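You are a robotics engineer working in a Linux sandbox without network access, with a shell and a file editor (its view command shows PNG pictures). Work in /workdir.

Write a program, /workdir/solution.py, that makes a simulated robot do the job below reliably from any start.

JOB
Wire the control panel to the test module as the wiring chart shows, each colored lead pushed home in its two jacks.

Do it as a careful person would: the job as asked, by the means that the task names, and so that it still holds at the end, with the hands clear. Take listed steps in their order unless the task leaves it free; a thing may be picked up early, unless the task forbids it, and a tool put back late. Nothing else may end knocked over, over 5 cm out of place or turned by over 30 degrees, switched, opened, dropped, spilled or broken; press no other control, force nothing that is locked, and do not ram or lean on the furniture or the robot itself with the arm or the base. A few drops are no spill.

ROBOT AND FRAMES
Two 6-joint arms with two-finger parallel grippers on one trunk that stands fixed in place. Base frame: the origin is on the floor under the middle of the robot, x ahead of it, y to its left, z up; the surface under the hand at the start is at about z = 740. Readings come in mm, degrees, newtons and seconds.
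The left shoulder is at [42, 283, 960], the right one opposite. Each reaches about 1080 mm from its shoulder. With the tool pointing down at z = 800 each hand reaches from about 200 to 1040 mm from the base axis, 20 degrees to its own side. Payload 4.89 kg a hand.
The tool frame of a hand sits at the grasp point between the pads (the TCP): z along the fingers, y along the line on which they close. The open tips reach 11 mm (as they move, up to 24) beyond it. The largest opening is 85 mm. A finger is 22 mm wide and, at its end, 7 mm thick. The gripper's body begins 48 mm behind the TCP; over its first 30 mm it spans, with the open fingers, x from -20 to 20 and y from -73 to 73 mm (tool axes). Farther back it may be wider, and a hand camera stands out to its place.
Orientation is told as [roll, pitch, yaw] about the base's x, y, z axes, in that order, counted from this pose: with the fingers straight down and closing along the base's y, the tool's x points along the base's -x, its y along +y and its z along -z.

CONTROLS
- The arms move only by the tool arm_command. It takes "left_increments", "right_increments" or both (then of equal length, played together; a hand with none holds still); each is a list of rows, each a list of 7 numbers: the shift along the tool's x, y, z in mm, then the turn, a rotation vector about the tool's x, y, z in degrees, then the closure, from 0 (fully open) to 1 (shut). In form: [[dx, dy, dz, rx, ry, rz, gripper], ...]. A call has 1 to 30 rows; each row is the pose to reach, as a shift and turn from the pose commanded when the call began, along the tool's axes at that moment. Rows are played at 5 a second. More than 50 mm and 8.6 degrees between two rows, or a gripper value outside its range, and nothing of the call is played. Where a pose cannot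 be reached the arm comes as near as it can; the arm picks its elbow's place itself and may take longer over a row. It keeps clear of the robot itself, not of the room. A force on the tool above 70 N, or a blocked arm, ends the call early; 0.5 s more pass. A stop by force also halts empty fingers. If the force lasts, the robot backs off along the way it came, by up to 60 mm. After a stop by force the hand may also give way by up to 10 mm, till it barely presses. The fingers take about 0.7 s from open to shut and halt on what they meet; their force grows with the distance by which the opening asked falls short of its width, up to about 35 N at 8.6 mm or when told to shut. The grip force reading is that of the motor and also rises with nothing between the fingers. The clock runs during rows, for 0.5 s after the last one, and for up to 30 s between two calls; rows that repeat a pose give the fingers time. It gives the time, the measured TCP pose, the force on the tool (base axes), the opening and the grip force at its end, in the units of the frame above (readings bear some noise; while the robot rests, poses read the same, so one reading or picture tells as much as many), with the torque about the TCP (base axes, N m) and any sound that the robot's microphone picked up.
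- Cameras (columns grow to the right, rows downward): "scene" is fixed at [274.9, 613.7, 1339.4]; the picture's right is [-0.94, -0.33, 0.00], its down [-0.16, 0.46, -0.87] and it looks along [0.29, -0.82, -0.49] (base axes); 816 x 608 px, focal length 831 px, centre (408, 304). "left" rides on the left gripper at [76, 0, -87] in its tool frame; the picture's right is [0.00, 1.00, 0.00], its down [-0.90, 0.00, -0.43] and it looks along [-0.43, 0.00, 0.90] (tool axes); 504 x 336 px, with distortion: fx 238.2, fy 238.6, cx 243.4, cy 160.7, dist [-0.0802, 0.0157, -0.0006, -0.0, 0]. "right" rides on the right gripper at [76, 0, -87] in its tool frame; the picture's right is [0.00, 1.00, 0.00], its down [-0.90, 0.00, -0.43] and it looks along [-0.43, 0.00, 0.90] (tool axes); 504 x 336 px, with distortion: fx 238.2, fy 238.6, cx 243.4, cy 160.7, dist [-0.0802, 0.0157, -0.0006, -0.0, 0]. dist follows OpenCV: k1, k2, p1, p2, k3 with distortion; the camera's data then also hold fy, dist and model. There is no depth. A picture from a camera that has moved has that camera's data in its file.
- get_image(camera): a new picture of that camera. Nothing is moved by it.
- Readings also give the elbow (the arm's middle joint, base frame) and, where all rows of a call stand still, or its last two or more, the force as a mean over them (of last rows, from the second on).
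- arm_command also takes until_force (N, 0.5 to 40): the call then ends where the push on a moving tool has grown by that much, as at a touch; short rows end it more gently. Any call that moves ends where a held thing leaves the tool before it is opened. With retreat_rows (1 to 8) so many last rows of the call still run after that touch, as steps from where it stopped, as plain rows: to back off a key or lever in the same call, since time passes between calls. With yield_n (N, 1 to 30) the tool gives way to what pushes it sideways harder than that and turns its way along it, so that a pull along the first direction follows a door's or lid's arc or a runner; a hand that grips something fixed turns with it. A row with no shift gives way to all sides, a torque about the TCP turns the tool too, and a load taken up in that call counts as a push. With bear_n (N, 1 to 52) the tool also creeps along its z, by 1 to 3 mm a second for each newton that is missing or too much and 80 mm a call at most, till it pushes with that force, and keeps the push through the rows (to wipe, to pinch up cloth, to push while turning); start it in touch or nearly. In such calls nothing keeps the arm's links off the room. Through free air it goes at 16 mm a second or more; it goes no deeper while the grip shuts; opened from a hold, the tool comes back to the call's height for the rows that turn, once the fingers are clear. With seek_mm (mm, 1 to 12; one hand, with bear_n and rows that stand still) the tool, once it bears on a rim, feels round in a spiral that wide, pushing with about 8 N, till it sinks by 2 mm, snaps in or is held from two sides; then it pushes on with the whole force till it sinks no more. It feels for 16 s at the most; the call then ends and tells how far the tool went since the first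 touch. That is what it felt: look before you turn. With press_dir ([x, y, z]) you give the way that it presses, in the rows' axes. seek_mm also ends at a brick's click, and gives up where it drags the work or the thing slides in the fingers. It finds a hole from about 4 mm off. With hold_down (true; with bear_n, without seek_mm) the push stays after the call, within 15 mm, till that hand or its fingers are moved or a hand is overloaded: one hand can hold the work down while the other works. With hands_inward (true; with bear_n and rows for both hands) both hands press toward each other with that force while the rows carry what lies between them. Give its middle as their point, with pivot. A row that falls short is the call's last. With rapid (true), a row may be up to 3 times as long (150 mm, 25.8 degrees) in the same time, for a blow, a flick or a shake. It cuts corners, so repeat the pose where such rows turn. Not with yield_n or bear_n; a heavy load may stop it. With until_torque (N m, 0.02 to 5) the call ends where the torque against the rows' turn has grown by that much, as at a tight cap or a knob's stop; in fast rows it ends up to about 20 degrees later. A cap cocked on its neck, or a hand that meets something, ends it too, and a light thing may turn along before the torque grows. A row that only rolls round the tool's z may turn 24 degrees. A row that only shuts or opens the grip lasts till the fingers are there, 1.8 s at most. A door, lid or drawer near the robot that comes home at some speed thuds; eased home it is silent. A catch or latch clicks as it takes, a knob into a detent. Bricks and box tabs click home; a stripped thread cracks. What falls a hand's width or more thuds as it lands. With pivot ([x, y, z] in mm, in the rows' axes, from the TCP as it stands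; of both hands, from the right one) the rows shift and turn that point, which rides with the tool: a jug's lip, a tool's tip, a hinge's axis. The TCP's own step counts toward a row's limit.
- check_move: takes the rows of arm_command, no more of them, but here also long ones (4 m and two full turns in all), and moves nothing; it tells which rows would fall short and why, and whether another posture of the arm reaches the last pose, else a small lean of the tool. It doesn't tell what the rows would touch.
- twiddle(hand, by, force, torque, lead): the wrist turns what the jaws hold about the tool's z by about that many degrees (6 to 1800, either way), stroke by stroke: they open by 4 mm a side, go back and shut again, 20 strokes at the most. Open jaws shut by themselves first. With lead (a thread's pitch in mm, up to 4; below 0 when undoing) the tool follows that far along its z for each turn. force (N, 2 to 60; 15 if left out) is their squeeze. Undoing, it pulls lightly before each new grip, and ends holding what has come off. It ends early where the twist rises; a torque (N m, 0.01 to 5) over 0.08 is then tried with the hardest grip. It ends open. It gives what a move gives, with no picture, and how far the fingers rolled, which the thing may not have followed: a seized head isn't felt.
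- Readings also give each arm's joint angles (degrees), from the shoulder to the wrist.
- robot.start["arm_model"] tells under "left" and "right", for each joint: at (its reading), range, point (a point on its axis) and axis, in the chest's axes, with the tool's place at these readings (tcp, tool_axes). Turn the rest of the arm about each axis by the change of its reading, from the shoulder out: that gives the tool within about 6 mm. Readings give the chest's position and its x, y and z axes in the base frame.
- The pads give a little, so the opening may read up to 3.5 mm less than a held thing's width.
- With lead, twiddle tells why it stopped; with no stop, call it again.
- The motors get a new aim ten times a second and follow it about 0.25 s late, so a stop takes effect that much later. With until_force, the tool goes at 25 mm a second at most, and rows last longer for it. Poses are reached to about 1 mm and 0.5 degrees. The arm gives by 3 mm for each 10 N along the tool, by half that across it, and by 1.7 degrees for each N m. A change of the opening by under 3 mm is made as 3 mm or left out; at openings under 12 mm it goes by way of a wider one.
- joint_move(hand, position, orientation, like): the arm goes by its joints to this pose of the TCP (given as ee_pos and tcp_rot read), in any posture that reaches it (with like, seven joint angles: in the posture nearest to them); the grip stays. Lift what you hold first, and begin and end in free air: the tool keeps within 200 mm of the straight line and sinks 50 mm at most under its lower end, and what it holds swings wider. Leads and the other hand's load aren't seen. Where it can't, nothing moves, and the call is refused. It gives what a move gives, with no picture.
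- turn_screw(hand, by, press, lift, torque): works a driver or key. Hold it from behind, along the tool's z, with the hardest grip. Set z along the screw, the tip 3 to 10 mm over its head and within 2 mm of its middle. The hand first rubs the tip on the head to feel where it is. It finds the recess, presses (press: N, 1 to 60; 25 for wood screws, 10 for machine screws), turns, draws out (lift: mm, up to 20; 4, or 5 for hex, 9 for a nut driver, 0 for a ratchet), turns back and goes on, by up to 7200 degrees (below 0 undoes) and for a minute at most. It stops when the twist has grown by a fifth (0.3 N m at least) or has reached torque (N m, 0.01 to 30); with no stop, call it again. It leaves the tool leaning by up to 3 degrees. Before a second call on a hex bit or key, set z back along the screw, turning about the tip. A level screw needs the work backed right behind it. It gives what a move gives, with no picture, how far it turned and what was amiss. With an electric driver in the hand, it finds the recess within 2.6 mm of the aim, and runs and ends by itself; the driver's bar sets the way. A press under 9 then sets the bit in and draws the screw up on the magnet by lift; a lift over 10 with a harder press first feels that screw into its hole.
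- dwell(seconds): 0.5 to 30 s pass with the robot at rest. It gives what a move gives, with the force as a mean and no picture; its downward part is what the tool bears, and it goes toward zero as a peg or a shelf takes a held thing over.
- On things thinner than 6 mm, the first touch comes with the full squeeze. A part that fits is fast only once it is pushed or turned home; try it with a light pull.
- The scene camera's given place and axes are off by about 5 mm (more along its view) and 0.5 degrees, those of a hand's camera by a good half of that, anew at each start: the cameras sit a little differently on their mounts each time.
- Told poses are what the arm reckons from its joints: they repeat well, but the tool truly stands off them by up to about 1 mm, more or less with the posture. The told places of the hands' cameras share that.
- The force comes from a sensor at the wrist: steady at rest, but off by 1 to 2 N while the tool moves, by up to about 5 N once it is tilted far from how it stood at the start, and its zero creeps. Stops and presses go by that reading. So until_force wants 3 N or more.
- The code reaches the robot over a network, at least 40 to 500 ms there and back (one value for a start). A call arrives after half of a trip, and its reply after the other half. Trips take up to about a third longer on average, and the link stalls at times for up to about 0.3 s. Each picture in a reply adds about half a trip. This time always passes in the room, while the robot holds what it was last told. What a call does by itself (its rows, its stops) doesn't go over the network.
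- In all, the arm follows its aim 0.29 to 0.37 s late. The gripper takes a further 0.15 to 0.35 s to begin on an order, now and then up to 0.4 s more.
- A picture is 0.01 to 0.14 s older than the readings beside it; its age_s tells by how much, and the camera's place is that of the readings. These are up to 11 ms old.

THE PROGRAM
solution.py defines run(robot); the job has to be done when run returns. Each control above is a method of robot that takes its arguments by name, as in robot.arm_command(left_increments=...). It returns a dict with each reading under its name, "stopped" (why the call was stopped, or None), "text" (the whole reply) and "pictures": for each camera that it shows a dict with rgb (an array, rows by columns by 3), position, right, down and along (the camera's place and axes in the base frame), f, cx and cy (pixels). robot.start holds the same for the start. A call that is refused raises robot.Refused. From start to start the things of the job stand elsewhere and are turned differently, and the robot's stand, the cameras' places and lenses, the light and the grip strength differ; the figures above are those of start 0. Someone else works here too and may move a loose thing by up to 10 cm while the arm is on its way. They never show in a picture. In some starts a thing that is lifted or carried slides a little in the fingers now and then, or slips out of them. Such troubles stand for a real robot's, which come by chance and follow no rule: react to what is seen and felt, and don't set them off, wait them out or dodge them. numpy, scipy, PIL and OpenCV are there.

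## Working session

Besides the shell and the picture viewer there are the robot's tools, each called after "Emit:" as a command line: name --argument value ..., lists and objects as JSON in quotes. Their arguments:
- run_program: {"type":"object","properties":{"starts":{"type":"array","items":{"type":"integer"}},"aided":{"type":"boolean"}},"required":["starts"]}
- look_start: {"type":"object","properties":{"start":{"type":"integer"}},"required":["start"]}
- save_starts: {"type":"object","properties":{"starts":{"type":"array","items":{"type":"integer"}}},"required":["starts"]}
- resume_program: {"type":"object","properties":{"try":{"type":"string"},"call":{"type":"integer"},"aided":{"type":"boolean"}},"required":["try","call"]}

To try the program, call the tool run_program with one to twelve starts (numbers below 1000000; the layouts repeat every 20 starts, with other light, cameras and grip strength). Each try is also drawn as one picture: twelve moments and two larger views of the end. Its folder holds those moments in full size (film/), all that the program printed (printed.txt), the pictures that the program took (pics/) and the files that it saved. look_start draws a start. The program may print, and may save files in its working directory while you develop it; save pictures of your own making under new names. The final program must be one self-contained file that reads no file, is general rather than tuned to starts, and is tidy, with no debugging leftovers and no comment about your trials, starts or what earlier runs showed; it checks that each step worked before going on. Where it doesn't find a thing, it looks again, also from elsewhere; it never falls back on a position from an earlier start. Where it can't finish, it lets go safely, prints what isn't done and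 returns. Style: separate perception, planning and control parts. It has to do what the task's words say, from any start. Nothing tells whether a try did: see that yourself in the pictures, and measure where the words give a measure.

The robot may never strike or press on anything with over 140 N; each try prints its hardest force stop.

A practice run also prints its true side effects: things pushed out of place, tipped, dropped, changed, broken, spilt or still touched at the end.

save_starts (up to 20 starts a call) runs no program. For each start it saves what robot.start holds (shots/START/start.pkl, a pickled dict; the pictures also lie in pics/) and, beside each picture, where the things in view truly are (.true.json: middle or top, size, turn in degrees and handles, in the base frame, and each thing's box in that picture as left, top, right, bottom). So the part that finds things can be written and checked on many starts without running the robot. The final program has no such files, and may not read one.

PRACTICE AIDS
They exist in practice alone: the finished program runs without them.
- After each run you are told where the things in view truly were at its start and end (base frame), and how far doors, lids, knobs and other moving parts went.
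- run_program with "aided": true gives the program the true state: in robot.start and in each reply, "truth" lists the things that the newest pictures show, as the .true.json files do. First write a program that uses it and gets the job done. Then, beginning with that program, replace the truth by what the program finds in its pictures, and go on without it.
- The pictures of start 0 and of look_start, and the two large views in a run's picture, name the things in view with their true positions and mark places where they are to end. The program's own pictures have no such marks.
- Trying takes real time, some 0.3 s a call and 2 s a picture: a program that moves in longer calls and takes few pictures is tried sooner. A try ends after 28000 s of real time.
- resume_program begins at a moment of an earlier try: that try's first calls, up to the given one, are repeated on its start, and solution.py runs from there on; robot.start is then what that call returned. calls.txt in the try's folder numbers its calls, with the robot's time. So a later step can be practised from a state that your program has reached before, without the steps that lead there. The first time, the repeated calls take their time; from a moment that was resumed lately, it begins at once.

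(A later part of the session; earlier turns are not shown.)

Emit:
run_program --starts '[300,5302,61304,309,742311,8313,90316,318,451319,2312]'

```text
start 300: the program ran to its end; ended at 633 s after 314 calls; force stops 0; side effects: none; picture: runs/028_start300/film.png
truly, at the start (base frame, mm): green lead middle [475.0, 45.0, 743.0]; green plug middle [589.0, 73.0, 746.0], turned -91.0 degrees; green plug middle [588.0, 15.0, 746.0], turned -91.0 degrees; red lead middle [422.0, -38.0, 744.0]; red plug middle [535.0, -14.0, 746.0], turned -93.0 degrees; red plug middle [532.0, -73.0, 747.0], turned -92.0 degrees; yellow lead middle [471.0, -101.0, 743.0]; yellow plug middle [581.0, -136.0, 746.0], turned -122.0 degrees; yellow plug middle [550.0, -185.0, 746.0], turned -122.0 degrees; blue lead middle [467.0, -275.0, 743.0]; blue plug middle [585.0, -275.0, 746.0], turned -104.0 degrees; blue plug middle [571.0, -331.0, 746.0], turned -104.0 degrees; new decoder middle [560.0, -455.0, 755.0], turned -90.0 degrees; scrap tray middle [455.0, -455.0, 751.0], turned -90.0 degrees; antistatic pad middle [560.0, -455.0, 746.0], turned -90.0 degrees; locomotive shell middle [580.0, -619.0, 819.0], turned -90.0 degrees
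truly, at the end (base frame, mm): green lead middle [535.0, -45.0, 758.0]; green plug middle [633.0, 37.0, 780.0], turned -90.0 degrees; green plug middle [633.0, -151.0, 780.0], turned -90.0 degrees; red lead middle [566.0, -59.0, 764.0]; red plug middle [631.0, 85.0, 780.0], turned -90.0 degrees; red plug middle [631.0, -199.0, 780.0], turned -90.0 degrees; yellow lead middle [555.0, -156.0, 760.0]; yellow plug middle [631.0, -11.0, 780.0], turned -90.0 degrees; yellow plug middle [631.0, -295.0, 780.0], turned -90.0 degrees; blue lead middle [530.0, -152.0, 760.0]; blue plug middle [633.0, -59.0, 780.0], turned -90.0 degrees; blue plug middle [633.0, -247.0, 780.0], turned -90.0 degrees; bridge track middle [585.0, 455.0, 745.0], turned -90.0 degrees; wiring chart middle [867.0, -89.0, 885.0], turned -87.0 degrees; girder span middle [647.0, 500.0, 750.0], turned -90.0 degrees; track signal middle [585.0, 320.0, 781.0], turned -180.0 degrees
Setback: the plug had to be hauled into the open first
All four leads are plugged in as the chart shows.

start 5302: the program ran to its end; ended at 691 s after 344 calls; force stops 0; side effects: none; picture: runs/028_start5302/film.png
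truly, at the start (base frame, mm): green lead middle [461.0, 189.0, 743.0]; green plug middle [574.0, 223.0, 746.0], turned -87.0 degrees; green plug middle [576.0, 165.0, 746.0], turned -87.0 degrees; red lead middle [515.0, 41.0, 744.0]; red plug middle [612.0, 109.0, 746.0], turned -68.0 degrees; red plug middle [627.0, 53.0, 746.0], turned -68.0 degrees; yellow lead middle [497.0, -28.0, 743.0]; yellow plug middle [601.0, 4.0, 746.0], turned -90.0 degrees; yellow plug middle [616.0, -44.0, 746.0], turned -88.0 degrees; blue lead middle [527.0, -99.0, 743.0]; blue plug middle [643.0, -83.0, 746.0], turned -96.0 degrees; blue plug middle [637.0, -141.0, 746.0], turned -96.0 degrees; new decoder middle [610.0, -305.0, 755.0], turned -90.0 degrees; scrap tray middle [505.0, -305.0, 751.0], turned -90.0 degrees; antistatic pad middle [610.0, -305.0, 746.0], turned -90.0 degrees; track signal middle [635.0, 470.0, 781.0], turned 180.0 degrees
truly, at the end (base frame, mm): green lead middle [580.0, 93.0, 760.0]; green plug middle [684.0, 187.0, 780.0], turned -90.0 degrees; green plug middle [683.0, -1.0, 780.0], turned -90.0 degrees; red lead middle [608.0, 85.0, 764.0]; red plug middle [681.0, 235.0, 780.0], turned -90.0 degrees; red plug middle [681.0, -49.0, 780.0], turned -90.0 degrees; yellow lead middle [601.0, -3.0, 763.0]; yellow plug middle [681.0, 139.0, 780.0], turned -90.0 degrees; yellow plug middle [681.0, -145.0, 780.0], turned -90.0 degrees; blue lead middle [581.0, -1.0, 759.0]; blue plug middle [684.0, 91.0, 780.0], turned -90.0 degrees; blue plug middle [683.0, -97.0, 780.0], turned -90.0 degrees; track signal middle [635.0, 470.0, 781.0], turned 180.0 degrees; wiring chart middle [927.0, 34.0, 885.0], turned -90.0 degrees; bridge track middle [635.0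, 605.0, 745.0], turned -90.0 degrees; new decoder middle [610.0, -305.0, 755.0], turned -90.0 degrees
Setback: the plug has slid in the fingers
Setback: the plug had to be hauled into the open first
Setback: the plug had to be hauled into the open first
All four leads are plugged in as the chart shows.

start 61304: the program ran to its end; ended at 742 s after 323 calls; force stops 0; side effects: none; picture: runs/028_start61304/film.png
truly, at the start (base frame, mm): green lead middle [503.0, 209.0, 743.0]; green plug middle [614.0, 252.0, 746.0], turned -81.0 degrees; green plug middle [618.0, 194.0, 746.0], turned -87.0 degrees; red lead middle [467.0, 133.0, 743.0]; red plug middle [581.0, 126.0, 746.0], turned -106.0 degrees; red plug middle [565.0, 73.0, 746.0], turned -112.0 degrees; yellow lead middle [483.0, -30.0, 744.0]; yellow plug middle [587.0, 13.0, 746.0], turned -82.0 degrees; yellow plug middle [601.0, -42.0, 746.0], turned -87.0 degrees; blue lead middle [457.0, -87.0, 743.0]; blue plug middle [571.0, -112.0, 746.0], turned -111.0 degrees; blue plug middle [546.0, -164.0, 746.0], turned -116.0 degrees; new decoder middle [610.0, -305.0, 755.0], turned -90.0 degrees; antistatic pad middle [610.0, -305.0, 746.0], turned -90.0 degrees; stone abutment middle [700.0, 435.0, 770.0], turned -90.0 degrees; short stone pier middle [790.0, 425.0, 774.0], turned -90.0 degrees
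truly, at the end (base frame, mm): green lead middle [580.0, 92.0, 760.0]; green plug middle [684.0, 187.0, 780.0], turned -90.0 degrees; green plug middle [683.0, -1.0, 780.0], turned -90.0 degrees; red lead middle [604.0, 92.0, 760.0]; red plug middle [681.0, 235.0, 780.0], turned -90.0 degrees; red plug middle [681.0, -49.0, 780.0], turned -90.0 degrees; yellow lead middle [602.0, -3.0, 759.0]; yellow plug middle [681.0, 139.0, 780.0], turned -90.0 degrees; yellow plug middle [681.0, -145.0, 780.0], turned -90.0 degrees; blue lead middle [580.0, -3.0, 759.0]; blue plug middle [683.0, 91.0, 780.0], turned -90.0 degrees; blue plug middle [683.0, -97.0, 780.0], turned -90.0 degrees; wiring chart middle [903.0, 14.0, 885.0], turned -86.0 degrees; track signal middle [635.0, 470.0, 781.0], turned 180.0 degrees; bridge track middle [635.0, 605.0, 745.0], turned -90.0 degrees; new decoder middle [610.0, -305.0, 755.0], turned -90.0 degrees
Setback: the plug had to be hauled into the open first
All four leads are plugged in as the chart shows.

start 309: the program ran to its end; ended at 652 s after 316 calls; force stops 0; side effects: none; picture: runs/028_start309/film.png
truly, at the start (base frame, mm): green lead middle [533.0, 256.0, 743.0]; green plug middle [650.0, 259.0, 746.0], turned -103.0 degrees; green plug middle [637.0, 202.0, 746.0], turned -103.0 degrees; red lead middle [500.0, 86.0, 743.0]; red plug middle [591.0, 153.0, 746.0], turned -67.0 degrees; red plug middle [616.0, 100.0, 746.0], turned -73.0 degrees; yellow lead middle [520.0, 48.0, 744.0]; yellow plug middle [626.0, 6.0, 746.0], turned -129.0 degrees; yellow plug middle [593.0, -44.0, 746.0], turned -124.0 degrees; blue lead middle [418.0, -177.0, 742.0]; blue plug middle [487.0,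 -83.0, 746.0], turned -51.0 degrees; blue plug middle [524.0, -127.0, 746.0], turned -51.0 degrees; track signal middle [635.0, 470.0, 781.0], turned 180.0 degrees; stone abutment middle [700.0, 435.0, 770.0], turned -90.0 degrees; girder span middle [697.0, 530.0, 750.0], turned -90.0 degrees; short stone pier middle [790.0, 425.0, 774.0], turned -90.0 degrees
truly, at the end (base frame, mm): green lead middle [581.0, 87.0, 759.0]; green plug middle [684.0, 187.0, 780.0], turned -90.0 degrees; green plug middle [684.0, -1.0, 780.0], turned -90.0 degrees; red lead middle [602.0, 93.0, 763.0]; red plug middle [681.0, 235.0, 779.0], turned -90.0 degrees; red plug middle [681.0, -49.0, 780.0], turned -90.0 degrees; yellow lead middle [603.0, -3.0, 760.0]; yellow plug middle [681.0, 139.0, 780.0], turned -90.0 degrees; yellow plug middle [681.0, -145.0, 780.0], turned -90.0 degrees; blue lead middle [580.0, -2.0, 760.0]; blue plug middle [684.0, 91.0, 780.0], turned -90.0 degrees; blue plug middle [683.0, -97.0, 780.0], turned -90.0 degrees; track signal middle [635.0, 470.0, 781.0], turned 180.0 degrees; wiring chart middle [920.0, 61.0, 885.0], turned -92.0 degrees; bridge track middle [635.0, 605.0, 745.0], turned -90.0 degrees; new decoder middle [610.0, -305.0, 755.0], turned -90.0 degrees
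Setback: the plug had to be hauled into the open first
All four leads are plugged in as the chart shows.

start 742311: the program ran to its end; ended at 641 s after 303 calls; force stops 0; side effects: none; picture: runs/028_start742311/film.png
truly, at the start (base frame, mm): green lead middle [431.0, 184.0, 744.0]; green plug middle [530.0, 253.0, 746.0], turned -70.0 degrees; green plug middle [544.0, 197.0, 746.0], turned -71.0 degrees; red lead middle [411.0, 107.0, 744.0]; red plug middle [519.0, 133.0, 746.0], turned -90.0 degrees; red plug middle [525.0, 78.0, 746.0], turned -92.0 degrees; yellow lead middle [470.0, 43.0, 743.0]; yellow plug middle [589.0, 48.0, 746.0], turned -112.0 degrees; yellow plug middle [567.0, -6.0, 746.0], turned -112.0 degrees; blue lead middle [421.0, -89.0, 743.0]; blue plug middle [538.0, -100.0, 746.0], turned -110.0 degrees; blue plug middle [518.0, -155.0, 746.0], turned -110.0 degrees; stone abutment middle [650.0, 435.0, 770.0], turned -90.0 degrees; track signal middle [585.0, 470.0, 781.0], turned 180.0 degrees; short stone pier middle [740.0, 425.0, 774.0], turned -90.0 degrees; new decoder middle [560.0, -305.0, 755.0], turned -90.0 degrees
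truly, at the end (base frame, mm): green lead middle [530.0, 92.0, 760.0]; green plug middle [634.0, 187.0, 780.0], turned -90.0 degrees; green plug middle [634.0, -1.0, 780.0], turned -90.0 degrees; red lead middle [553.0, 93.0, 760.0]; red plug middle [631.0, 235.0, 780.0], turned -90.0 degrees; red plug middle [631.0, -49.0, 780.0], turned -90.0 degrees; yellow lead middle [554.0, -4.0, 760.0]; yellow plug middle [631.0, 139.0, 780.0], turned -90.0 degrees; yellow plug middle [631.0, -145.0, 780.0], turned -90.0 degrees; blue lead middle [530.0, -3.0, 761.0]; blue plug middle [634.0, 91.0, 780.0], turned -90.0 degrees; blue plug middle [633.0, -97.0, 780.0], turned -90.0 degrees; track signal middle [585.0, 470.0, 781.0], turned 180.0 degrees; wiring chart middle [863.0, 37.0, 885.0], turned -90.0 degrees; bridge track middle [585.0, 605.0, 745.0], turned -90.0 degrees; stone abutment middle [650.0, 435.0, 770.0], turned -90.0 degrees
Setback: the plug had to be hauled into the open first
All four leads are plugged in as the chart shows.

start 8313: the program ran to its end; ended at 969 s after 419 calls; force stops 0; side effects: none; picture: runs/028_start8313/film.png
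truly, at the start (base frame, mm): green lead middle [497.0, 97.0, 744.0]; green plug middle [601.0, 157.0, 746.0], turned -72.0 degrees; green plug middle [610.0, 106.0, 746.0], turned -72.0 degrees; red lead middle [534.0, 34.0, 744.0]; red plug middle [647.0, 59.0, 746.0], turned -86.0 degrees; red plug middle [644.0, 3.0, 746.0], turned -92.0 degrees; yellow lead middle [535.0, -86.0, 743.0]; yellow plug middle [646.0, -54.0, 746.0], turned -89.0 degrees; yellow plug middle [647.0, -112.0, 746.0], turned -89.0 degrees; blue lead middle [502.0, -172.0, 743.0]; blue plug middle [619.0, -178.0, 746.0], turned -107.0 degrees; blue plug middle [602.0, -233.0, 746.0], turned -107.0 degrees; new decoder middle [610.0, -405.0, 755.0], turned -90.0 degrees; antistatic pad middle [610.0, -405.0, 746.0], turned -90.0 degrees; locomotive shell middle [630.0, -570.0, 819.0], turned -90.0 degrees; scrap tray middle [505.0, -405.0, 751.0], turned -90.0 degrees
truly, at the end (base frame, mm): green lead middle [580.0, -6.0, 760.0]; green plug middle [684.0, 87.0, 780.0], turned -90.0 degrees; green plug middle [683.0, -101.0, 780.0], turned -90.0 degrees; red lead middle [603.0, -6.0, 760.0]; red plug middle [681.0, 135.0, 780.0], turned -90.0 degrees; red plug middle [681.0, -149.0, 780.0], turned -90.0 degrees; yellow lead middle [603.0, -104.0, 759.0]; yellow plug middle [681.0, 39.0, 780.0], turned -90.0 degrees; yellow plug middle [681.0, -245.0, 780.0], turned -90.0 degrees; blue lead middle [583.0, -110.0, 766.0]; blue plug middle [683.0, -197.0, 780.0], turned 90.0 degrees; blue plug middle [683.0, -9.0, 780.0], turned -90.0 degrees; wiring chart middle [922.0, -62.0, 885.0], turned -88.0 degrees; bridge track middle [635.0, 505.0, 745.0], turned -90.0 degrees; track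 signal middle [635.0, 370.0, 781.0], turned 180.0 degrees; new decoder middle [610.0, -405.0, 755.0], turned -90.0 degrees
Setback: the plug had to be hauled into the open first
Setback: the plug had to be hauled into the open first
Setback: the plug had to be hauled into the open first
Setback: the plug has slid in the fingers
Setback: the plug had to be hauled into the open first
All four leads are plugged in as the chart shows.

start 90316: the program ran to its end; ended at 656 s after 330 calls; force stops 0; side effects: none; picture: runs/028_start90316/film.png
truly, at the start (base frame, mm): green lead middle [429.0, 238.0, 742.0]; green plug middle [544.0, 212.0, 746.0], turned -117.0 degrees; green plug middle [518.0, 161.0, 746.0], turned -117.0 degrees; red lead middle [449.0, 61.0, 743.0]; red plug middle [564.0, 62.0, 746.0], turned -104.0 degrees; red plug middle [550.0, 6.0, 746.0], turned -104.0 degrees; yellow lead middle [423.0, -125.0, 743.0]; yellow plug middle [515.0, -55.0, 746.0], turned -67.0 degrees; yellow plug middle [537.0, -109.0, 746.0], turned -67.0 degrees; blue lead middle [503.0, -286.0, 751.0]; blue plug middle [599.0, -223.0, 746.0], turned -71.0 degrees; blue plug middle [618.0, -278.0, 746.0], turned -71.0 degrees; stone abutment middle [650.0, 385.0, 770.0], turned -90.0 degrees; short stone pier middle [740.0, 375.0, 774.0], turned -90.0 degrees; track signal middle [585.0, 420.0, 781.0], turned 180.0 degrees; new decoder middle [560.0, -355.0, 755.0], turned -90.0 degrees
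truly, at the end (base frame, mm): green lead middle [530.0, 42.0, 759.0]; green plug middle [634.0, 137.0, 780.0], turned -90.0 degrees; green plug middle [633.0, -51.0, 780.0], turned -90.0 degrees; red lead middle [553.0, 42.0, 759.0]; red plug middle [631.0, 185.0, 780.0], turned -90.0 degrees; red plug middle [631.0, -99.0, 780.0], turned -90.0 degrees; yellow lead middle [556.0, -55.0, 758.0]; yellow plug middle [631.0, 89.0, 780.0], turned -90.0 degrees; yellow plug middle [631.0, -195.0, 780.0], turned -90.0 degrees; blue lead middle [529.0, -53.0, 763.0]; blue plug middle [633.0, 41.0, 780.0], turned -90.0 degrees; blue plug middle [633.0, -147.0, 780.0], turned -90.0 degrees; track signal middle [585.0, 420.0, 781.0], turned 180.0 degrees; bridge track middle [585.0, 555.0, 745.0], turned -90.0 degrees; wiring chart middle [869.0, -5.0, 885.0], turned -90.0 degrees; girder span middle [647.0, 480.0, 750.0], turned -90.0 degrees
Setback: the plug had to be hauled into the open first
Setback: the plug had to be hauled into the open first
All four leads are plugged in as the chart shows.

start 318: the program ran to its end; ended at 572 s after 279 calls; force stops 0; side effects: none; picture: runs/028_start318/film.png
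truly, at the start (base frame, mm): green lead middle [454.0, 269.0, 743.0]; green plug middle [571.0, 276.0, 746.0], turned -101.0 degrees; green plug middle [560.0, 219.0, 746.0], turned -101.0 degrees; red lead middle [479.0, 87.0, 743.0]; red plug middle [556.0, 171.0, 746.0], turned -55.0 degrees; red plug middle [590.0, 123.0, 746.0], turned -55.0 degrees; yellow lead middle [398.0, -42.0, 743.0]; yellow plug middle [479.0, 41.0, 746.0], turned -59.0 degrees; yellow plug middle [509.0, -8.0, 746.0], turned -59.0 degrees; blue lead middle [419.0, -185.0, 743.0]; blue plug middle [528.0, -141.0, 746.0], turned -82.0 degrees; blue plug middle [536.0, -198.0, 746.0], turned -82.0 degrees; new decoder middle [560.0, -305.0, 755.0], turned -90.0 degrees; antistatic pad middle [560.0, -305.0, 746.0], turned -90.0 degrees; scrap tray middle [455.0, -305.0, 751.0], turned -90.0 degrees; locomotive shell middle [580.0, -470.0, 819.0], turned -90.0 degrees
truly, at the end (base frame, mm): green lead middle [530.0, 92.0, 760.0]; green plug middle [634.0, 187.0, 780.0], turned -90.0 degrees; green plug middle [633.0, -1.0, 780.0], turned -90.0 degrees; red lead middle [554.0, 93.0, 760.0]; red plug middle [631.0, 235.0, 780.0], turned -90.0 degrees; red plug middle [631.0, -49.0, 780.0], turned -90.0 degrees; yellow lead middle [552.0, -3.0, 760.0]; yellow plug middle [631.0, 139.0, 780.0], turned -90.0 degrees; yellow plug middle [631.0, -145.0, 780.0], turned -90.0 degrees; blue lead middle [530.0, -2.0, 760.0]; blue plug middle [633.0, 91.0, 780.0], turned -90.0 degrees; blue plug middle [633.0, -97.0, 780.0], turned -90.0 degrees; track signal middle [585.0, 470.0, 781.0], turned 180.0 degrees; bridge track middle [585.0, 605.0, 745.0], turned -90.0 degrees; wiring chart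 middle [869.0, 45.0, 885.0], turned -90.0 degrees; stone abutment middle [650.0, 435.0, 770.0], turned -90.0 degrees
All four leads are plugged in as the chart shows.

start 451319: the program ran to its end; ended at 642 s after 309 calls; force stops 0; side effects: none; picture: runs/028_start451319/film.png
truly, at the start (base frame, mm): green lead middle [479.0, 174.0, 743.0]; green plug middle [591.0, 207.0, 746.0], turned -88.0 degrees; green plug middle [594.0, 150.0, 746.0], turned -88.0 degrees; red lead middle [459.0, 56.0, 743.0]; red plug middle [573.0, 74.0, 746.0], turned -95.0 degrees; red plug middle [568.0, 16.0, 746.0], turned -95.0 degrees; yellow lead middle [494.0, -86.0, 743.0]; yellow plug middle [606.0, -59.0, 746.0], turned -91.0 degrees; yellow plug middle [605.0, -117.0, 746.0], turned -91.0 degrees; blue lead middle [420.0, -257.0, 743.0]; blue plug middle [513.0, -185.0, 746.0], turned -67.0 degrees; blue plug middle [536.0, -239.0, 746.0], turned -67.0 degrees; short stone pier middle [740.0, 375.0, 774.0], turned -90.0 degrees; stone abutment middle [650.0, 385.0, 770.0], turned -90.0 degrees; new decoder middle [560.0, -355.0, 755.0], turned -90.0 degrees; antistatic pad middle [560.0, -355.0, 746.0], turned -90.0 degrees
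truly, at the end (base frame, mm): green lead middle [532.0, 51.0, 760.0]; green plug middle [634.0, 137.0, 780.0], turned -90.0 degrees; green plug middle [633.0, -51.0, 780.0], turned -90.0 degrees; red lead middle [552.0, 40.0, 764.0]; red plug middle [631.0, 185.0, 780.0], turned -90.0 degrees; red plug middle [631.0, -99.0, 780.0], turned -90.0 degrees; yellow lead middle [553.0, -56.0, 763.0]; yellow plug middle [631.0, 89.0, 780.0], turned -90.0 degrees; yellow plug middle [631.0, -195.0, 780.0], turned -90.0 degrees; blue lead middle [530.0, -53.0, 760.0]; blue plug middle [634.0, 41.0, 780.0], turned -90.0 degrees; blue plug middle [633.0, -147.0, 780.0], turned -90.0 degrees; track signal middle [585.0, 420.0, 781.0], turned 180.0 degrees; bridge track middle [585.0, 555.0, 745.0], turned -90.0 degrees; wiring chart middle [877.0, 24.0, 885.0], turned -89.0 degrees; girder span middle [647.0, 480.0, 750.0], turned -90.0 degrees
Setback: the plug had to be hauled into the open first
All four leads are plugged in as the chart shows.

start 2312: the program ran to its end; ended at 645 s after 309 calls; force stops 0; side effects: none; picture: runs/028_start2312/film.png
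truly, at the start (base frame, mm): green lead middle [453.0, 151.0, 743.0]; green plug middle [558.0, 203.0, 746.0], turned -78.0 degrees; green plug middle [570.0, 147.0, 746.0], turned -78.0 degrees; red lead middle [491.0, 38.0, 743.0]; red plug middle [602.0, 68.0, 746.0], turned -89.0 degrees; red plug middle [603.0, 10.0, 746.0], turned -89.0 degrees; yellow lead middle [454.0, -109.0, 743.0]; yellow plug middle [564.0, -75.0, 746.0], turned -87.0 degrees; yellow plug middle [567.0, -132.0, 746.0], turned -87.0 degrees; blue lead middle [485.0, -236.0, 743.0]; blue plug middle [601.0, -217.0, 746.0], turned -95.0 degrees; blue plug middle [596.0, -275.0, 746.0], turned -95.0 degrees; stone abutment middle [650.0, 385.0, 770.0], turned -90.0 degrees; short stone pier middle [740.0, 375.0, 774.0], turned -90.0 degrees; track signal middle [585.0, 420.0, 781.0], turned 180.0 degrees; wiring chart middle [872.0, -14.0, 885.0], turned -88.0 degrees
truly, at the end (base frame, mm): green lead middle [530.0, 42.0, 760.0]; green plug middle [634.0, 137.0, 780.0], turned -90.0 degrees; green plug middle [633.0, -51.0, 780.0], turned -90.0 degrees; red lead middle [555.0, 43.0, 759.0]; red plug middle [631.0, 185.0, 780.0], turned -90.0 degrees; red plug middle [631.0, -99.0, 780.0], turned -90.0 degrees; yellow lead middle [553.0, -53.0, 760.0]; yellow plug middle [631.0, 89.0, 780.0], turned -90.0 degrees; yellow plug middle [631.0, -195.0, 780.0], turned -90.0 degrees; blue lead middle [530.0, -53.0, 760.0]; blue plug middle [633.0, 41.0, 780.0], turned -90.0 degrees; blue plug middle [633.0, -147.0, 780.0], turned -90.0 degrees; track signal middle [585.0, 420.0, 781.0], turned 180.0 degrees; bridge track middle [585.0, 555.0, 745.0], turned -90.0 degrees; wiring chart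 middle [872.0, -14.0, 885.0], turned -88.0 degrees; girder span middle [647.0, 480.0, 750.0], turned -90.0 degrees
Setback: the plug had to be hauled into the open first
All four leads are plugged in as the chart shows.
```

```bash
cd /workdir; python - <<'P'
from PIL import Image
import glob
out=Image.new('RGB',(1280,680))
r='028_start8313'
f=sorted(glob.glob(f'runs/{r}/pics/*right.png'))[-1]
out.paste(Image.open(f).crop((0,0,504,110)).resize((1280,280),Image.LANCZOS),(0,0))
out.paste(Image.open(f'runs/{r}/film.png').crop((0,600,1280,1000)),(0,280))
out.save('dev/z.png')
P
```

```text
(no output)
```

View /workdir/dev/z.png

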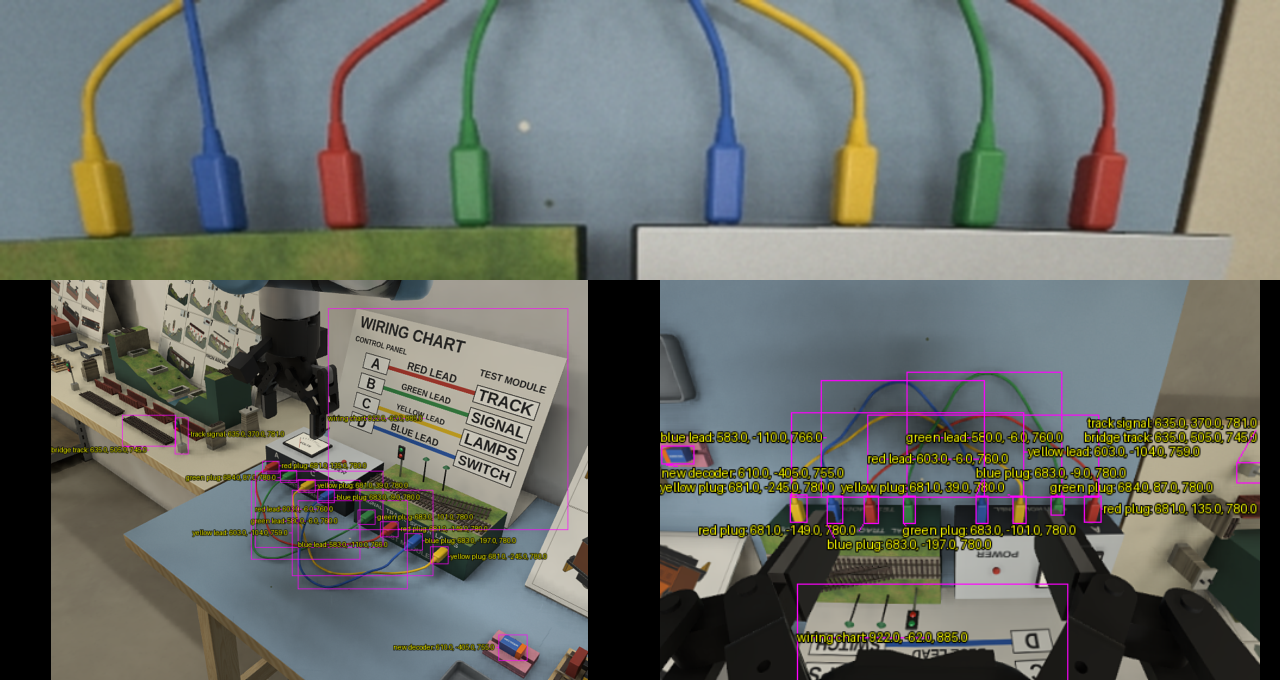

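Emit:
run_program --starts '[321,7323,55325,326,810327,4328,66330,334,270335,9337]'

```text
start 321: the program ran to its end; ended at 685 s after 289 calls; force stops 0; side effects: none; picture: runs/029_start321/film.png
truly, at the start (base frame, mm): green lead middle [448.0, 160.0, 743.0]; green plug middle [560.0, 193.0, 746.0], turned -87.0 degrees; green plug middle [563.0, 136.0, 746.0], turned -89.0 degrees; red lead middle [417.0, 80.0, 743.0]; red plug middle [533.0, 91.0, 746.0], turned -97.0 degrees; red plug middle [520.0, 36.0, 746.0], turned -104.0 degrees; yellow lead middle [442.0, -61.0, 743.0]; yellow plug middle [551.0, -23.0, 746.0], turned -85.0 degrees; yellow plug middle [556.0, -81.0, 746.0], turned -85.0 degrees; blue lead middle [454.0, -224.0, 743.0]; blue plug middle [557.0, -168.0, 746.0], turned -76.0 degrees; blue plug middle [571.0, -224.0, 746.0], turned -76.0 degrees; new decoder middle [560.0, -355.0, 755.0], turned -90.0 degrees; antistatic pad middle [560.0, -355.0, 746.0], turned -90.0 degrees; stone abutment middle [650.0, 385.0, 770.0], turned -90.0 degrees; locomotive shell middle [580.0, -520.0, 819.0], turned -90.0 degrees
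truly, at the end (base frame, mm): green lead middle [530.0, 43.0, 760.0]; green plug middle [634.0, 137.0, 780.0], turned -90.0 degrees; green plug middle [633.0, -51.0, 780.0], turned -90.0 degrees; red lead middle [553.0, 42.0, 761.0]; red plug middle [631.0, 185.0, 780.0], turned -90.0 degrees; red plug middle [631.0, -99.0, 780.0], turned -90.0 degrees; yellow lead middle [553.0, -53.0, 759.0]; yellow plug middle [631.0, 89.0, 780.0], turned -90.0 degrees; yellow plug middle [631.0, -195.0, 780.0], turned -90.0 degrees; blue lead middle [530.0, -52.0, 760.0]; blue plug middle [633.0, 41.0, 780.0], turned -90.0 degrees; blue plug middle [633.0, -147.0, 780.0], turned -90.0 degrees; track signal middle [585.0, 420.0, 781.0], turned 180.0 degrees; bridge track middle [585.0, 555.0, 745.0], turned -90.0 degrees; wiring chart middle [873.0, 11.0, 885.0], turned -90.0 degrees; girder span middle [647.0, 480.0, 750.0], turned -90.0 degrees
All four leads are plugged in as the chart shows.

start 7323: the program ran to its end; ended at 647 s after 278 calls; force stops 0; side effects: none; picture: runs/029_start7323/film.png
truly, at the start (base frame, mm): green lead middle [445.0, 245.0, 742.0]; green plug middle [559.0, 217.0, 746.0], turned -119.0 degrees; green plug middle [531.0, 166.0, 746.0], turned -119.0 degrees; red lead middle [491.0, 56.0, 743.0]; red plug middle [592.0, 111.0, 746.0], turned -76.0 degrees; red plug middle [607.0, 55.0, 746.0], turned -76.0 degrees; yellow lead middle [369.0, -54.0, 742.0]; yellow plug middle [470.0, 2.0, 746.0], turned -76.0 degrees; yellow plug middle [484.0, -54.0, 746.0], turned -76.0 degrees; blue lead middle [378.0, -237.0, 742.0]; blue plug middle [450.0, -145.0, 746.0], turned -52.0 degrees; blue plug middle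 [485.0, -191.0, 746.0], turned -52.0 degrees; new decoder middle [560.0, -355.0, 755.0], turned -90.0 degrees; antistatic pad middle [560.0, -355.0, 746.0], turned -90.0 degrees; scrap tray middle [455.0, -355.0, 751.0], turned -90.0 degrees; stone abutment middle [650.0, 385.0, 770.0], turned -90.0 degrees
truly, at the end (base frame, mm): green lead middle [530.0, 43.0, 760.0]; green plug middle [634.0, 137.0, 780.0], turned -90.0 degrees; green plug middle [634.0, -51.0, 780.0], turned -90.0 degrees; red lead middle [554.0, 43.0, 760.0]; red plug middle [631.0, 185.0, 780.0], turned -90.0 degrees; red plug middle [631.0, -99.0, 780.0], turned -90.0 degrees; yellow lead middle [552.0, -53.0, 760.0]; yellow plug middle [631.0, 89.0, 780.0], turned -90.0 degrees; yellow plug middle [631.0, -195.0, 780.0], turned -90.0 degrees; blue lead middle [530.0, -53.0, 761.0]; blue plug middle [633.0, 41.0, 780.0], turned -90.0 degrees; blue plug middle [633.0, -147.0, 780.0], turned -90.0 degrees; track signal middle [585.0, 420.0, 781.0], turned -180.0 degrees; bridge track middle [585.0, 555.0, 745.0], turned -90.0 degrees; wiring chart middle [869.0, -3.0, 885.0], turned -90.0 degrees; girder span middle [647.0, 480.0, 750.0], turned -90.0 degrees
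All four leads are plugged in as the chart shows.

start 55325: the program ran to its end; ended at 580 s after 285 calls; force stops 0; side effects: none; picture: runs/029_start55325/film.png
truly, at the start (base frame, mm): green lead middle [435.0, 218.0, 743.0]; green plug middle [552.0, 202.0, 746.0], turned -112.0 degrees; green plug middle [530.0, 148.0, 746.0], turned -112.0 degrees; red lead middle [480.0, 76.0, 743.0]; red plug middle [594.0, 66.0, 746.0], turned -110.0 degrees; red plug middle [575.0, 11.0, 746.0], turned -110.0 degrees; yellow lead middle [442.0, -27.0, 743.0]; yellow plug middle [555.0, -51.0, 746.0], turned -117.0 degrees; yellow plug middle [528.0, -103.0, 746.0], turned -117.0 degrees; blue lead middle [451.0, -219.0, 743.0]; blue plug middle [556.0, -167.0, 746.0], turned -78.0 degrees; blue plug middle [568.0, -224.0, 746.0], turned -78.0 degrees; short stone pier middle [740.0, 375.0, 774.0], turned -90.0 degrees; stone abutment middle [650.0, 385.0, 770.0], turned -90.0 degrees; track signal middle [585.0, 420.0, 781.0], turned 180.0 degrees; girder span middle [647.0, 480.0, 750.0], turned -90.0 degrees
truly, at the end (base frame, mm): green lead middle [530.0, 42.0, 760.0]; green plug middle [634.0, 137.0, 780.0], turned -90.0 degrees; green plug middle [633.0, -51.0, 780.0], turned -90.0 degrees; red lead middle [553.0, 43.0, 759.0]; red plug middle [631.0, 185.0, 780.0], turned -90.0 degrees; red plug middle [631.0, -99.0, 780.0], turned -90.0 degrees; yellow lead middle [553.0, -54.0, 760.0]; yellow plug middle [631.0, 89.0, 780.0], turned -90.0 degrees; yellow plug middle [631.0, -195.0, 780.0], turned -90.0 degrees; blue lead middle [530.0, -53.0, 760.0]; blue plug middle [633.0, 41.0, 780.0], turned -90.0 degrees;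 blue plug middle [633.0, -147.0, 780.0], turned -90.0 degrees; track signal middle [585.0, 420.0, 781.0], turned 180.0 degrees; bridge track middle [585.0, 555.0, 745.0], turned -90.0 degrees; wiring chart middle [871.0, -10.0, 885.0], turned -91.0 degrees; girder span middle [647.0, 480.0, 750.0], turned -90.0 degrees
All four leads are plugged in as the chart shows.

start 326: the program ran to its end; ended at 585 s after 288 calls; force stops 0; side effects: none; picture: runs/029_start326/film.png
truly, at the start (base frame, mm): green lead middle [483.0, 188.0, 743.0]; green plug middle [581.0, 254.0, 746.0], turned -70.0 degrees; green plug middle [600.0, 199.0, 746.0], turned -70.0 degrees; red lead middle [538.0, 79.0, 744.0]; red plug middle [642.0, 119.0, 746.0], turned -83.0 degrees; red plug middle [649.0, 61.0, 746.0], turned -83.0 degrees; yellow lead middle [456.0, 87.0, 743.0]; yellow plug middle [568.0, 111.0, 746.0], turned -92.0 degrees; yellow plug middle [566.0, 53.0, 746.0], turned -92.0 degrees; blue lead middle [418.0, -117.0, 742.0]; blue plug middle [534.0, -102.0, 746.0], turned -97.0 degrees; blue plug middle [527.0, -159.0, 746.0], turned -97.0 degrees; stone abutment middle [700.0, 435.0, 770.0], turned -90.0 degrees; track signal middle [635.0, 470.0, 781.0], turned 180.0 degrees; short stone pier middle [790.0, 425.0, 774.0], turned -90.0 degrees; new decoder middle [610.0, -305.0, 755.0], turned -90.0 degrees
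truly, at the end (base frame, mm): green lead middle [580.0, 92.0, 760.0]; green plug middle [684.0, 187.0, 780.0], turned -90.0 degrees; green plug middle [683.0, -1.0, 780.0], turned -90.0 degrees; red lead middle [604.0, 92.0, 757.0]; red plug middle [681.0, 235.0, 780.0], turned -90.0 degrees; red plug middle [681.0, -49.0, 780.0], turned -90.0 degrees; yellow lead middle [603.0, -3.0, 760.0]; yellow plug middle [681.0, 139.0, 780.0], turned -90.0 degrees; yellow plug middle [681.0, -145.0, 780.0], turned -90.0 degrees; blue lead middle [580.0, -2.0, 760.0]; blue plug middle [684.0, 91.0, 780.0], turned -90.0 degrees; blue plug middle [683.0, -97.0, 780.0], turned -90.0 degrees; track signal middle [635.0, 470.0, 781.0], turned 180.0 degrees; wiring chart middle [928.0, -5.0, 885.0], turned -89.0 degrees; bridge track middle [635.0, 605.0, 745.0], turned -90.0 degrees; new decoder middle [610.0, -305.0, 755.0], turned -90.0 degrees
All four leads are plugged in as the chart shows.

start 810327: the program ran to its end; ended at 689 s after 286 calls; force stops 0; side effects: none; picture: runs/029_start810327/film.png
truly, at the start (base frame, mm): green lead middle [430.0, 170.0, 743.0]; green plug middle [539.0, 214.0, 746.0], turned -82.0 degrees; green plug middle [546.0, 157.0, 746.0], turned -82.0 degrees; red lead middle [453.0, 49.0, 743.0]; red plug middle [556.0, 100.0, 746.0], turned -79.0 degrees; red plug middle [568.0, 43.0, 746.0], turned -79.0 degrees; yellow lead middle [399.0, -72.0, 743.0]; yellow plug middle [501.0, -16.0, 746.0], turned -76.0 degrees; yellow plug middle [515.0, -73.0, 746.0], turned -76.0 degrees; blue lead middle [443.0, -183.0, 743.0]; blue plug middle [551.0, -138.0, 746.0], turned -82.0 degrees; blue plug middle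 [560.0, -195.0, 746.0], turned -82.0 degrees; track signal middle [585.0, 420.0, 781.0], turned 180.0 degrees; stone abutment middle [650.0, 385.0, 770.0], turned -90.0 degrees; short stone pier middle [740.0, 375.0, 774.0], turned -90.0 degrees; girder span middle [647.0, 480.0, 750.0], turned -90.0 degrees
truly, at the end (base frame, mm): green lead middle [530.0, 42.0, 761.0]; green plug middle [634.0, 137.0, 780.0], turned -90.0 degrees; green plug middle [633.0, -51.0, 780.0], turned -90.0 degrees; red lead middle [553.0, 43.0, 760.0]; red plug middle [631.0, 185.0, 780.0], turned -90.0 degrees; red plug middle [631.0, -99.0, 780.0], turned -90.0 degrees; yellow lead middle [553.0, -52.0, 760.0]; yellow plug middle [631.0, 89.0, 780.0], turned -90.0 degrees; yellow plug middle [631.0, -195.0, 780.0], turned -90.0 degrees; blue lead middle [530.0, -53.0, 760.0]; blue plug middle [633.0, 41.0, 780.0], turned -90.0 degrees; blue plug middle [633.0, -147.0, 780.0], turned -90.0 degrees; track signal middle [585.0, 420.0, 781.0], turned 180.0 degrees; bridge track middle [585.0, 555.0, 745.0], turned -90.0 degrees; wiring chart middle [873.0, -14.0, 885.0], turned -92.0 degrees; girder span middle [647.0, 480.0, 750.0], turned -90.0 degrees
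All four leads are plugged in as the chart shows.

start 4328: the program ran to its end; ended at 604 s after 282 calls; force stops 0; side effects: none; picture: runs/029_start4328/film.png
truly, at the start (base frame, mm): green lead middle [424.0, 157.0, 743.0]; green plug middle [538.0, 185.0, 746.0], turned -91.0 degrees; green plug middle [537.0, 127.0, 746.0], turned -91.0 degrees; red lead middle [435.0, 30.0, 743.0]; red plug middle [548.0, 56.0, 746.0], turned -91.0 degrees; red plug middle [546.0, -2.0, 746.0], turned -91.0 degrees; yellow lead middle [439.0, -73.0, 743.0]; yellow plug middle [551.0, -43.0, 746.0], turned -89.0 degrees; yellow plug middle [551.0, -101.0, 746.0], turned -89.0 degrees; blue lead middle [423.0, -218.0, 743.0]; blue plug middle [530.0, -170.0, 746.0], turned -80.0 degrees; blue plug middle [539.0, -227.0, 746.0], turned -80.0 degrees; new decoder middle [560.0, -355.0, 755.0], turned -90.0 degrees; antistatic pad middle [560.0, -355.0, 746.0], turned -90.0 degrees; scrap tray middle [455.0, -355.0, 751.0], turned -90.0 degrees; stone abutment middle [650.0, 385.0, 770.0], turned -90.0 degrees
truly, at the end (base frame, mm): green lead middle [530.0, 43.0, 760.0]; green plug middle [634.0, 137.0, 780.0], turned -90.0 degrees; green plug middle [633.0, -51.0, 780.0], turned -90.0 degrees; red lead middle [554.0, 43.0, 760.0]; red plug middle [631.0, 185.0, 780.0], turned -90.0 degrees; red plug middle [631.0, -99.0, 780.0], turned -90.0 degrees; yellow lead middle [553.0, -53.0, 760.0]; yellow plug middle [631.0, 89.0, 780.0], turned -90.0 degrees; yellow plug middle [631.0, -195.0, 780.0], turned -90.0 degrees; blue lead middle [530.0, -52.0, 760.0]; blue plug middle [633.0, 41.0, 780.0], turned -90.0 degrees; blue plug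 middle [633.0, -147.0, 780.0], turned -90.0 degrees; track signal middle [585.0, 420.0, 781.0], turned 180.0 degrees; bridge track middle [585.0, 555.0, 745.0], turned -90.0 degrees; wiring chart middle [869.0, -5.0, 885.0], turned -90.0 degrees; girder span middle [647.0, 480.0, 750.0], turned -90.0 degrees
All four leads are plugged in as the chart shows.

start 66330: the program ran to its end; ended at 587 s after 285 calls; force stops 0; side effects: none; picture: runs/029_start66330/film.png
truly, at the start (base frame, mm): green lead middle [472.0, 58.0, 743.0]; green plug middle [577.0, 110.0, 746.0], turned -78.0 degrees; green plug middle [589.0, 53.0, 746.0], turned -78.0 degrees; red lead middle [534.0, -16.0, 743.0]; red plug middle [649.0, -7.0, 746.0], turned -100.0 degrees; red plug middle [639.0, -64.0, 746.0], turned -100.0 degrees; yellow lead middle [539.0, -187.0, 743.0]; yellow plug middle [651.0, -168.0, 746.0], turned -91.0 degrees; yellow plug middle [650.0, -226.0, 746.0], turned -91.0 degrees; blue lead middle [416.0, -226.0, 742.0]; blue plug middle [533.0, -229.0, 746.0], turned -106.0 degrees; blue plug middle [518.0, -285.0, 746.0], turned -106.0 degrees; track signal middle [635.0, 320.0, 781.0], turned 180.0 degrees; stone abutment middle [700.0, 285.0, 770.0], turned -90.0 degrees; scrap tray middle [505.0, -455.0, 751.0], turned -90.0 degrees; short stone pier middle [790.0, 275.0, 774.0], turned -90.0 degrees
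truly, at the end (base frame, mm): green lead middle [580.0, -58.0, 760.0]; green plug middle [684.0, 37.0, 780.0], turned -90.0 degrees; green plug middle [683.0, -151.0, 780.0], turned -90.0 degrees; red lead middle [604.0, -57.0, 760.0]; red plug middle [681.0, 85.0, 780.0], turned -90.0 degrees; red plug middle [681.0, -199.0, 780.0], turned -90.0 degrees; yellow lead middle [603.0, -153.0, 761.0]; yellow plug middle [681.0, -11.0, 780.0], turned -90.0 degrees; yellow plug middle [681.0, -295.0, 780.0], turned -90.0 degrees; blue lead middle [580.0, -154.0, 760.0]; blue plug middle [683.0, -59.0, 780.0], turned -90.0 degrees; blue plug middle [683.0, -247.0, 780.0], turned -90.0 degrees; wiring chart middle [928.0, -99.0, 885.0], turned -89.0 degrees; bridge track middle [635.0, 455.0, 745.0], turned -90.0 degrees; new decoder middle [610.0, -455.0, 755.0], turned -90.0 degrees; track signal middle [635.0, 320.0, 781.0], turned 180.0 degrees
All four leads are plugged in as the chart shows.

start 334: the program ran to its end; ended at 589 s after 287 calls; force stops 0; side effects: none; picture: runs/029_start334/film.png
truly, at the start (base frame, mm): green lead middle [432.0, 205.0, 743.0]; green plug middle [546.0, 233.0, 746.0], turned -90.0 degrees; green plug middle [546.0, 175.0, 746.0], turned -90.0 degrees; red lead middle [461.0, 94.0, 743.0]; red plug middle [571.0, 128.0, 746.0], turned -87.0 degrees; red plug middle [574.0, 71.0, 746.0], turned -87.0 degrees; yellow lead middle [434.0, -35.0, 744.0]; yellow plug middle [534.0, 25.0, 746.0], turned -73.0 degrees; yellow plug middle [548.0, -30.0, 746.0], turned -78.0 degrees; blue lead middle [385.0, -107.0, 744.0]; blue plug middle [502.0, -97.0, 746.0], turned -96.0 degrees; blue plug middle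 [494.0, -151.0, 746.0], turned -99.0 degrees; track signal middle [585.0, 470.0, 781.0], turned 180.0 degrees; stone abutment middle [650.0, 435.0, 770.0], turned -90.0 degrees; new decoder middle [560.0, -305.0, 755.0], turned -90.0 degrees; antistatic pad middle [560.0, -305.0, 746.0], turned -90.0 degrees
truly, at the end (base frame, mm): green lead middle [530.0, 92.0, 761.0]; green plug middle [634.0, 187.0, 780.0], turned -90.0 degrees; green plug middle [633.0, -1.0, 780.0], turned -90.0 degrees; red lead middle [554.0, 93.0, 759.0]; red plug middle [631.0, 235.0, 780.0], turned -90.0 degrees; red plug middle [631.0, -49.0, 780.0], turned -90.0 degrees; yellow lead middle [553.0, -5.0, 761.0]; yellow plug middle [631.0, 139.0, 780.0], turned -90.0 degrees; yellow plug middle [631.0, -145.0, 780.0], turned -90.0 degrees; blue lead middle [530.0, -3.0, 760.0]; blue plug middle [634.0, 91.0, 780.0], turned -90.0 degrees; blue plug middle [633.0, -97.0, 780.0], turned -90.0 degrees; track signal middle [585.0, 470.0, 781.0], turned 180.0 degrees; wiring chart middle [865.0, 25.0, 885.0], turned -93.0 degrees; bridge track middle [585.0, 605.0, 745.0], turned -90.0 degrees; stone abutment middle [650.0, 435.0, 770.0], turned -90.0 degrees
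All four leads are plugged in as the chart shows.

start 270335: the program ran to its end; ended at 642 s after 281 calls; force stops 0; side effects: none; picture: runs/029_start270335/film.png
truly, at the start (base frame, mm): green lead middle [424.0, 216.0, 743.0]; green plug middle [525.0, 276.0, 746.0], turned -74.0 degrees; green plug middle [541.0, 220.0, 746.0], turned -74.0 degrees; red lead middle [418.0, 108.0, 743.0]; red plug middle [532.0, 122.0, 746.0], turned -97.0 degrees; red plug middle [524.0, 65.0, 746.0], turned -97.0 degrees; yellow lead middle [444.0, -88.0, 743.0]; yellow plug middle [534.0, -16.0, 746.0], turned -66.0 degrees; yellow plug middle [558.0, -69.0, 746.0], turned -66.0 degrees; blue lead middle [415.0, -199.0, 743.0]; blue plug middle [516.0, -140.0, 746.0], turned -74.0 degrees; blue plug middle [532.0, -196.0, 746.0], turned -74.0 degrees; new decoder middle [560.0, -305.0, 755.0], turned -90.0 degrees; stone abutment middle [650.0, 435.0, 770.0], turned -90.0 degrees; antistatic pad middle [560.0, -305.0, 746.0], turned -90.0 degrees; track signal middle [585.0, 470.0, 781.0], turned 180.0 degrees
truly, at the end (base frame, mm): green lead middle [530.0, 92.0, 760.0]; green plug middle [634.0, 187.0, 780.0], turned -90.0 degrees; green plug middle [633.0, -1.0, 780.0], turned -90.0 degrees; red lead middle [553.0, 93.0, 759.0]; red plug middle [631.0, 235.0, 780.0], turned -90.0 degrees; red plug middle [631.0, -49.0, 780.0], turned -90.0 degrees; yellow lead middle [552.0, -3.0, 760.0]; yellow plug middle [631.0, 139.0, 780.0], turned -90.0 degrees; yellow plug middle [631.0, -145.0, 780.0], turned -90.0 degrees; blue lead middle [530.0, -3.0, 760.0]; blue plug middle [634.0, 91.0, 780.0], turned -90.0 degrees; blue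 plug middle [633.0, -97.0, 780.0], turned -90.0 degrees; track signal middle [585.0, 470.0, 781.0], turned 180.0 degrees; wiring chart middle [864.0, 21.0, 885.0], turned -92.0 degrees; bridge track middle [585.0, 605.0, 745.0], turned -90.0 degrees; stone abutment middle [650.0, 435.0, 770.0], turned -90.0 degrees
All four leads are plugged in as the chart shows.

start 9337: the program ran to its end; ended at 587 s after 286 calls; force stops 0; side effects: none; picture: runs/029_start9337/film.png
truly, at the start (base frame, mm): green lead middle [448.0, 155.0, 743.0]; green plug middle [563.0, 177.0, 746.0], turned -93.0 degrees; green plug middle [559.0, 119.0, 746.0], turned -93.0 degrees; red lead middle [445.0, 65.0, 743.0]; red plug middle [559.0, 84.0, 746.0], turned -95.0 degrees; red plug middle [553.0, 26.0, 746.0], turned -95.0 degrees; yellow lead middle [467.0, -154.0, 743.0]; yellow plug middle [543.0, -68.0, 746.0], turned -56.0 degrees; yellow plug middle [576.0, -116.0, 746.0], turned -56.0 degrees; blue lead middle [418.0, -218.0, 744.0]; blue plug middle [533.0, -194.0, 747.0], turned -92.0 degrees; blue plug middle [531.0, -252.0, 746.0], turned -92.0 degrees; new decoder middle [560.0, -355.0, 755.0], turned -90.0 degrees; antistatic pad middle [560.0, -355.0, 746.0], turned -90.0 degrees; scrap tray middle [455.0, -355.0, 751.0], turned -90.0 degrees; locomotive shell middle [580.0, -520.0, 819.0], turned -90.0 degrees
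truly, at the end (base frame, mm): green lead middle [530.0, 42.0, 759.0]; green plug middle [634.0, 137.0, 780.0], turned -90.0 degrees; green plug middle [633.0, -51.0, 780.0], turned -90.0 degrees; red lead middle [555.0, 41.0, 759.0]; red plug middle [631.0, 185.0, 780.0], turned -90.0 degrees; red plug middle [631.0, -99.0, 780.0], turned -90.0 degrees; yellow lead middle [552.0, -53.0, 760.0]; yellow plug middle [631.0, 89.0, 780.0], turned -90.0 degrees; yellow plug middle [631.0, -195.0, 780.0], turned -90.0 degrees; blue lead middle [530.0, -53.0, 760.0]; blue plug middle [634.0, 41.0, 780.0], turned -90.0 degrees; blue plug middle [633.0, -147.0, 780.0], turned -90.0 degrees; track signal middle [585.0, 420.0, 781.0], turned 180.0 degrees; bridge track middle [585.0, 555.0, 745.0], turned -90.0 degrees; wiring chart middle [877.0, -6.0, 885.0], turned -89.0 degrees; girder span middle [647.0, 480.0, 750.0], turned -90.0 degrees
All four leads are plugged in as the chart shows.
```

```bash
cd /workdir; cmp solution.py runs/029_start9337/solution.py && cmp solution.py runs/028_start300/solution.py && echo "delivered file = tested file"; grep -n -i -E "DEV\b|open\(|pickle|truth|imread|start [0-9]|TODO|debug" solution.py; cat runs/02[89]_*/printed.txt | sort | uniq -c; echo hauled in $(grep -l hauled runs/02[89]_*/printed.txt | wc -l) tries, slid in $(grep -l slid runs/02[89]_*/printed.txt | wc -l)
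```

```text
delivered file = tested file
     20 All four leads are plugged in as the chart shows.
     14 Setback: the plug had to be hauled into the open first
      2 Setback: the plug has slid in the fingers
hauled in 9 tries, slid in 2
```

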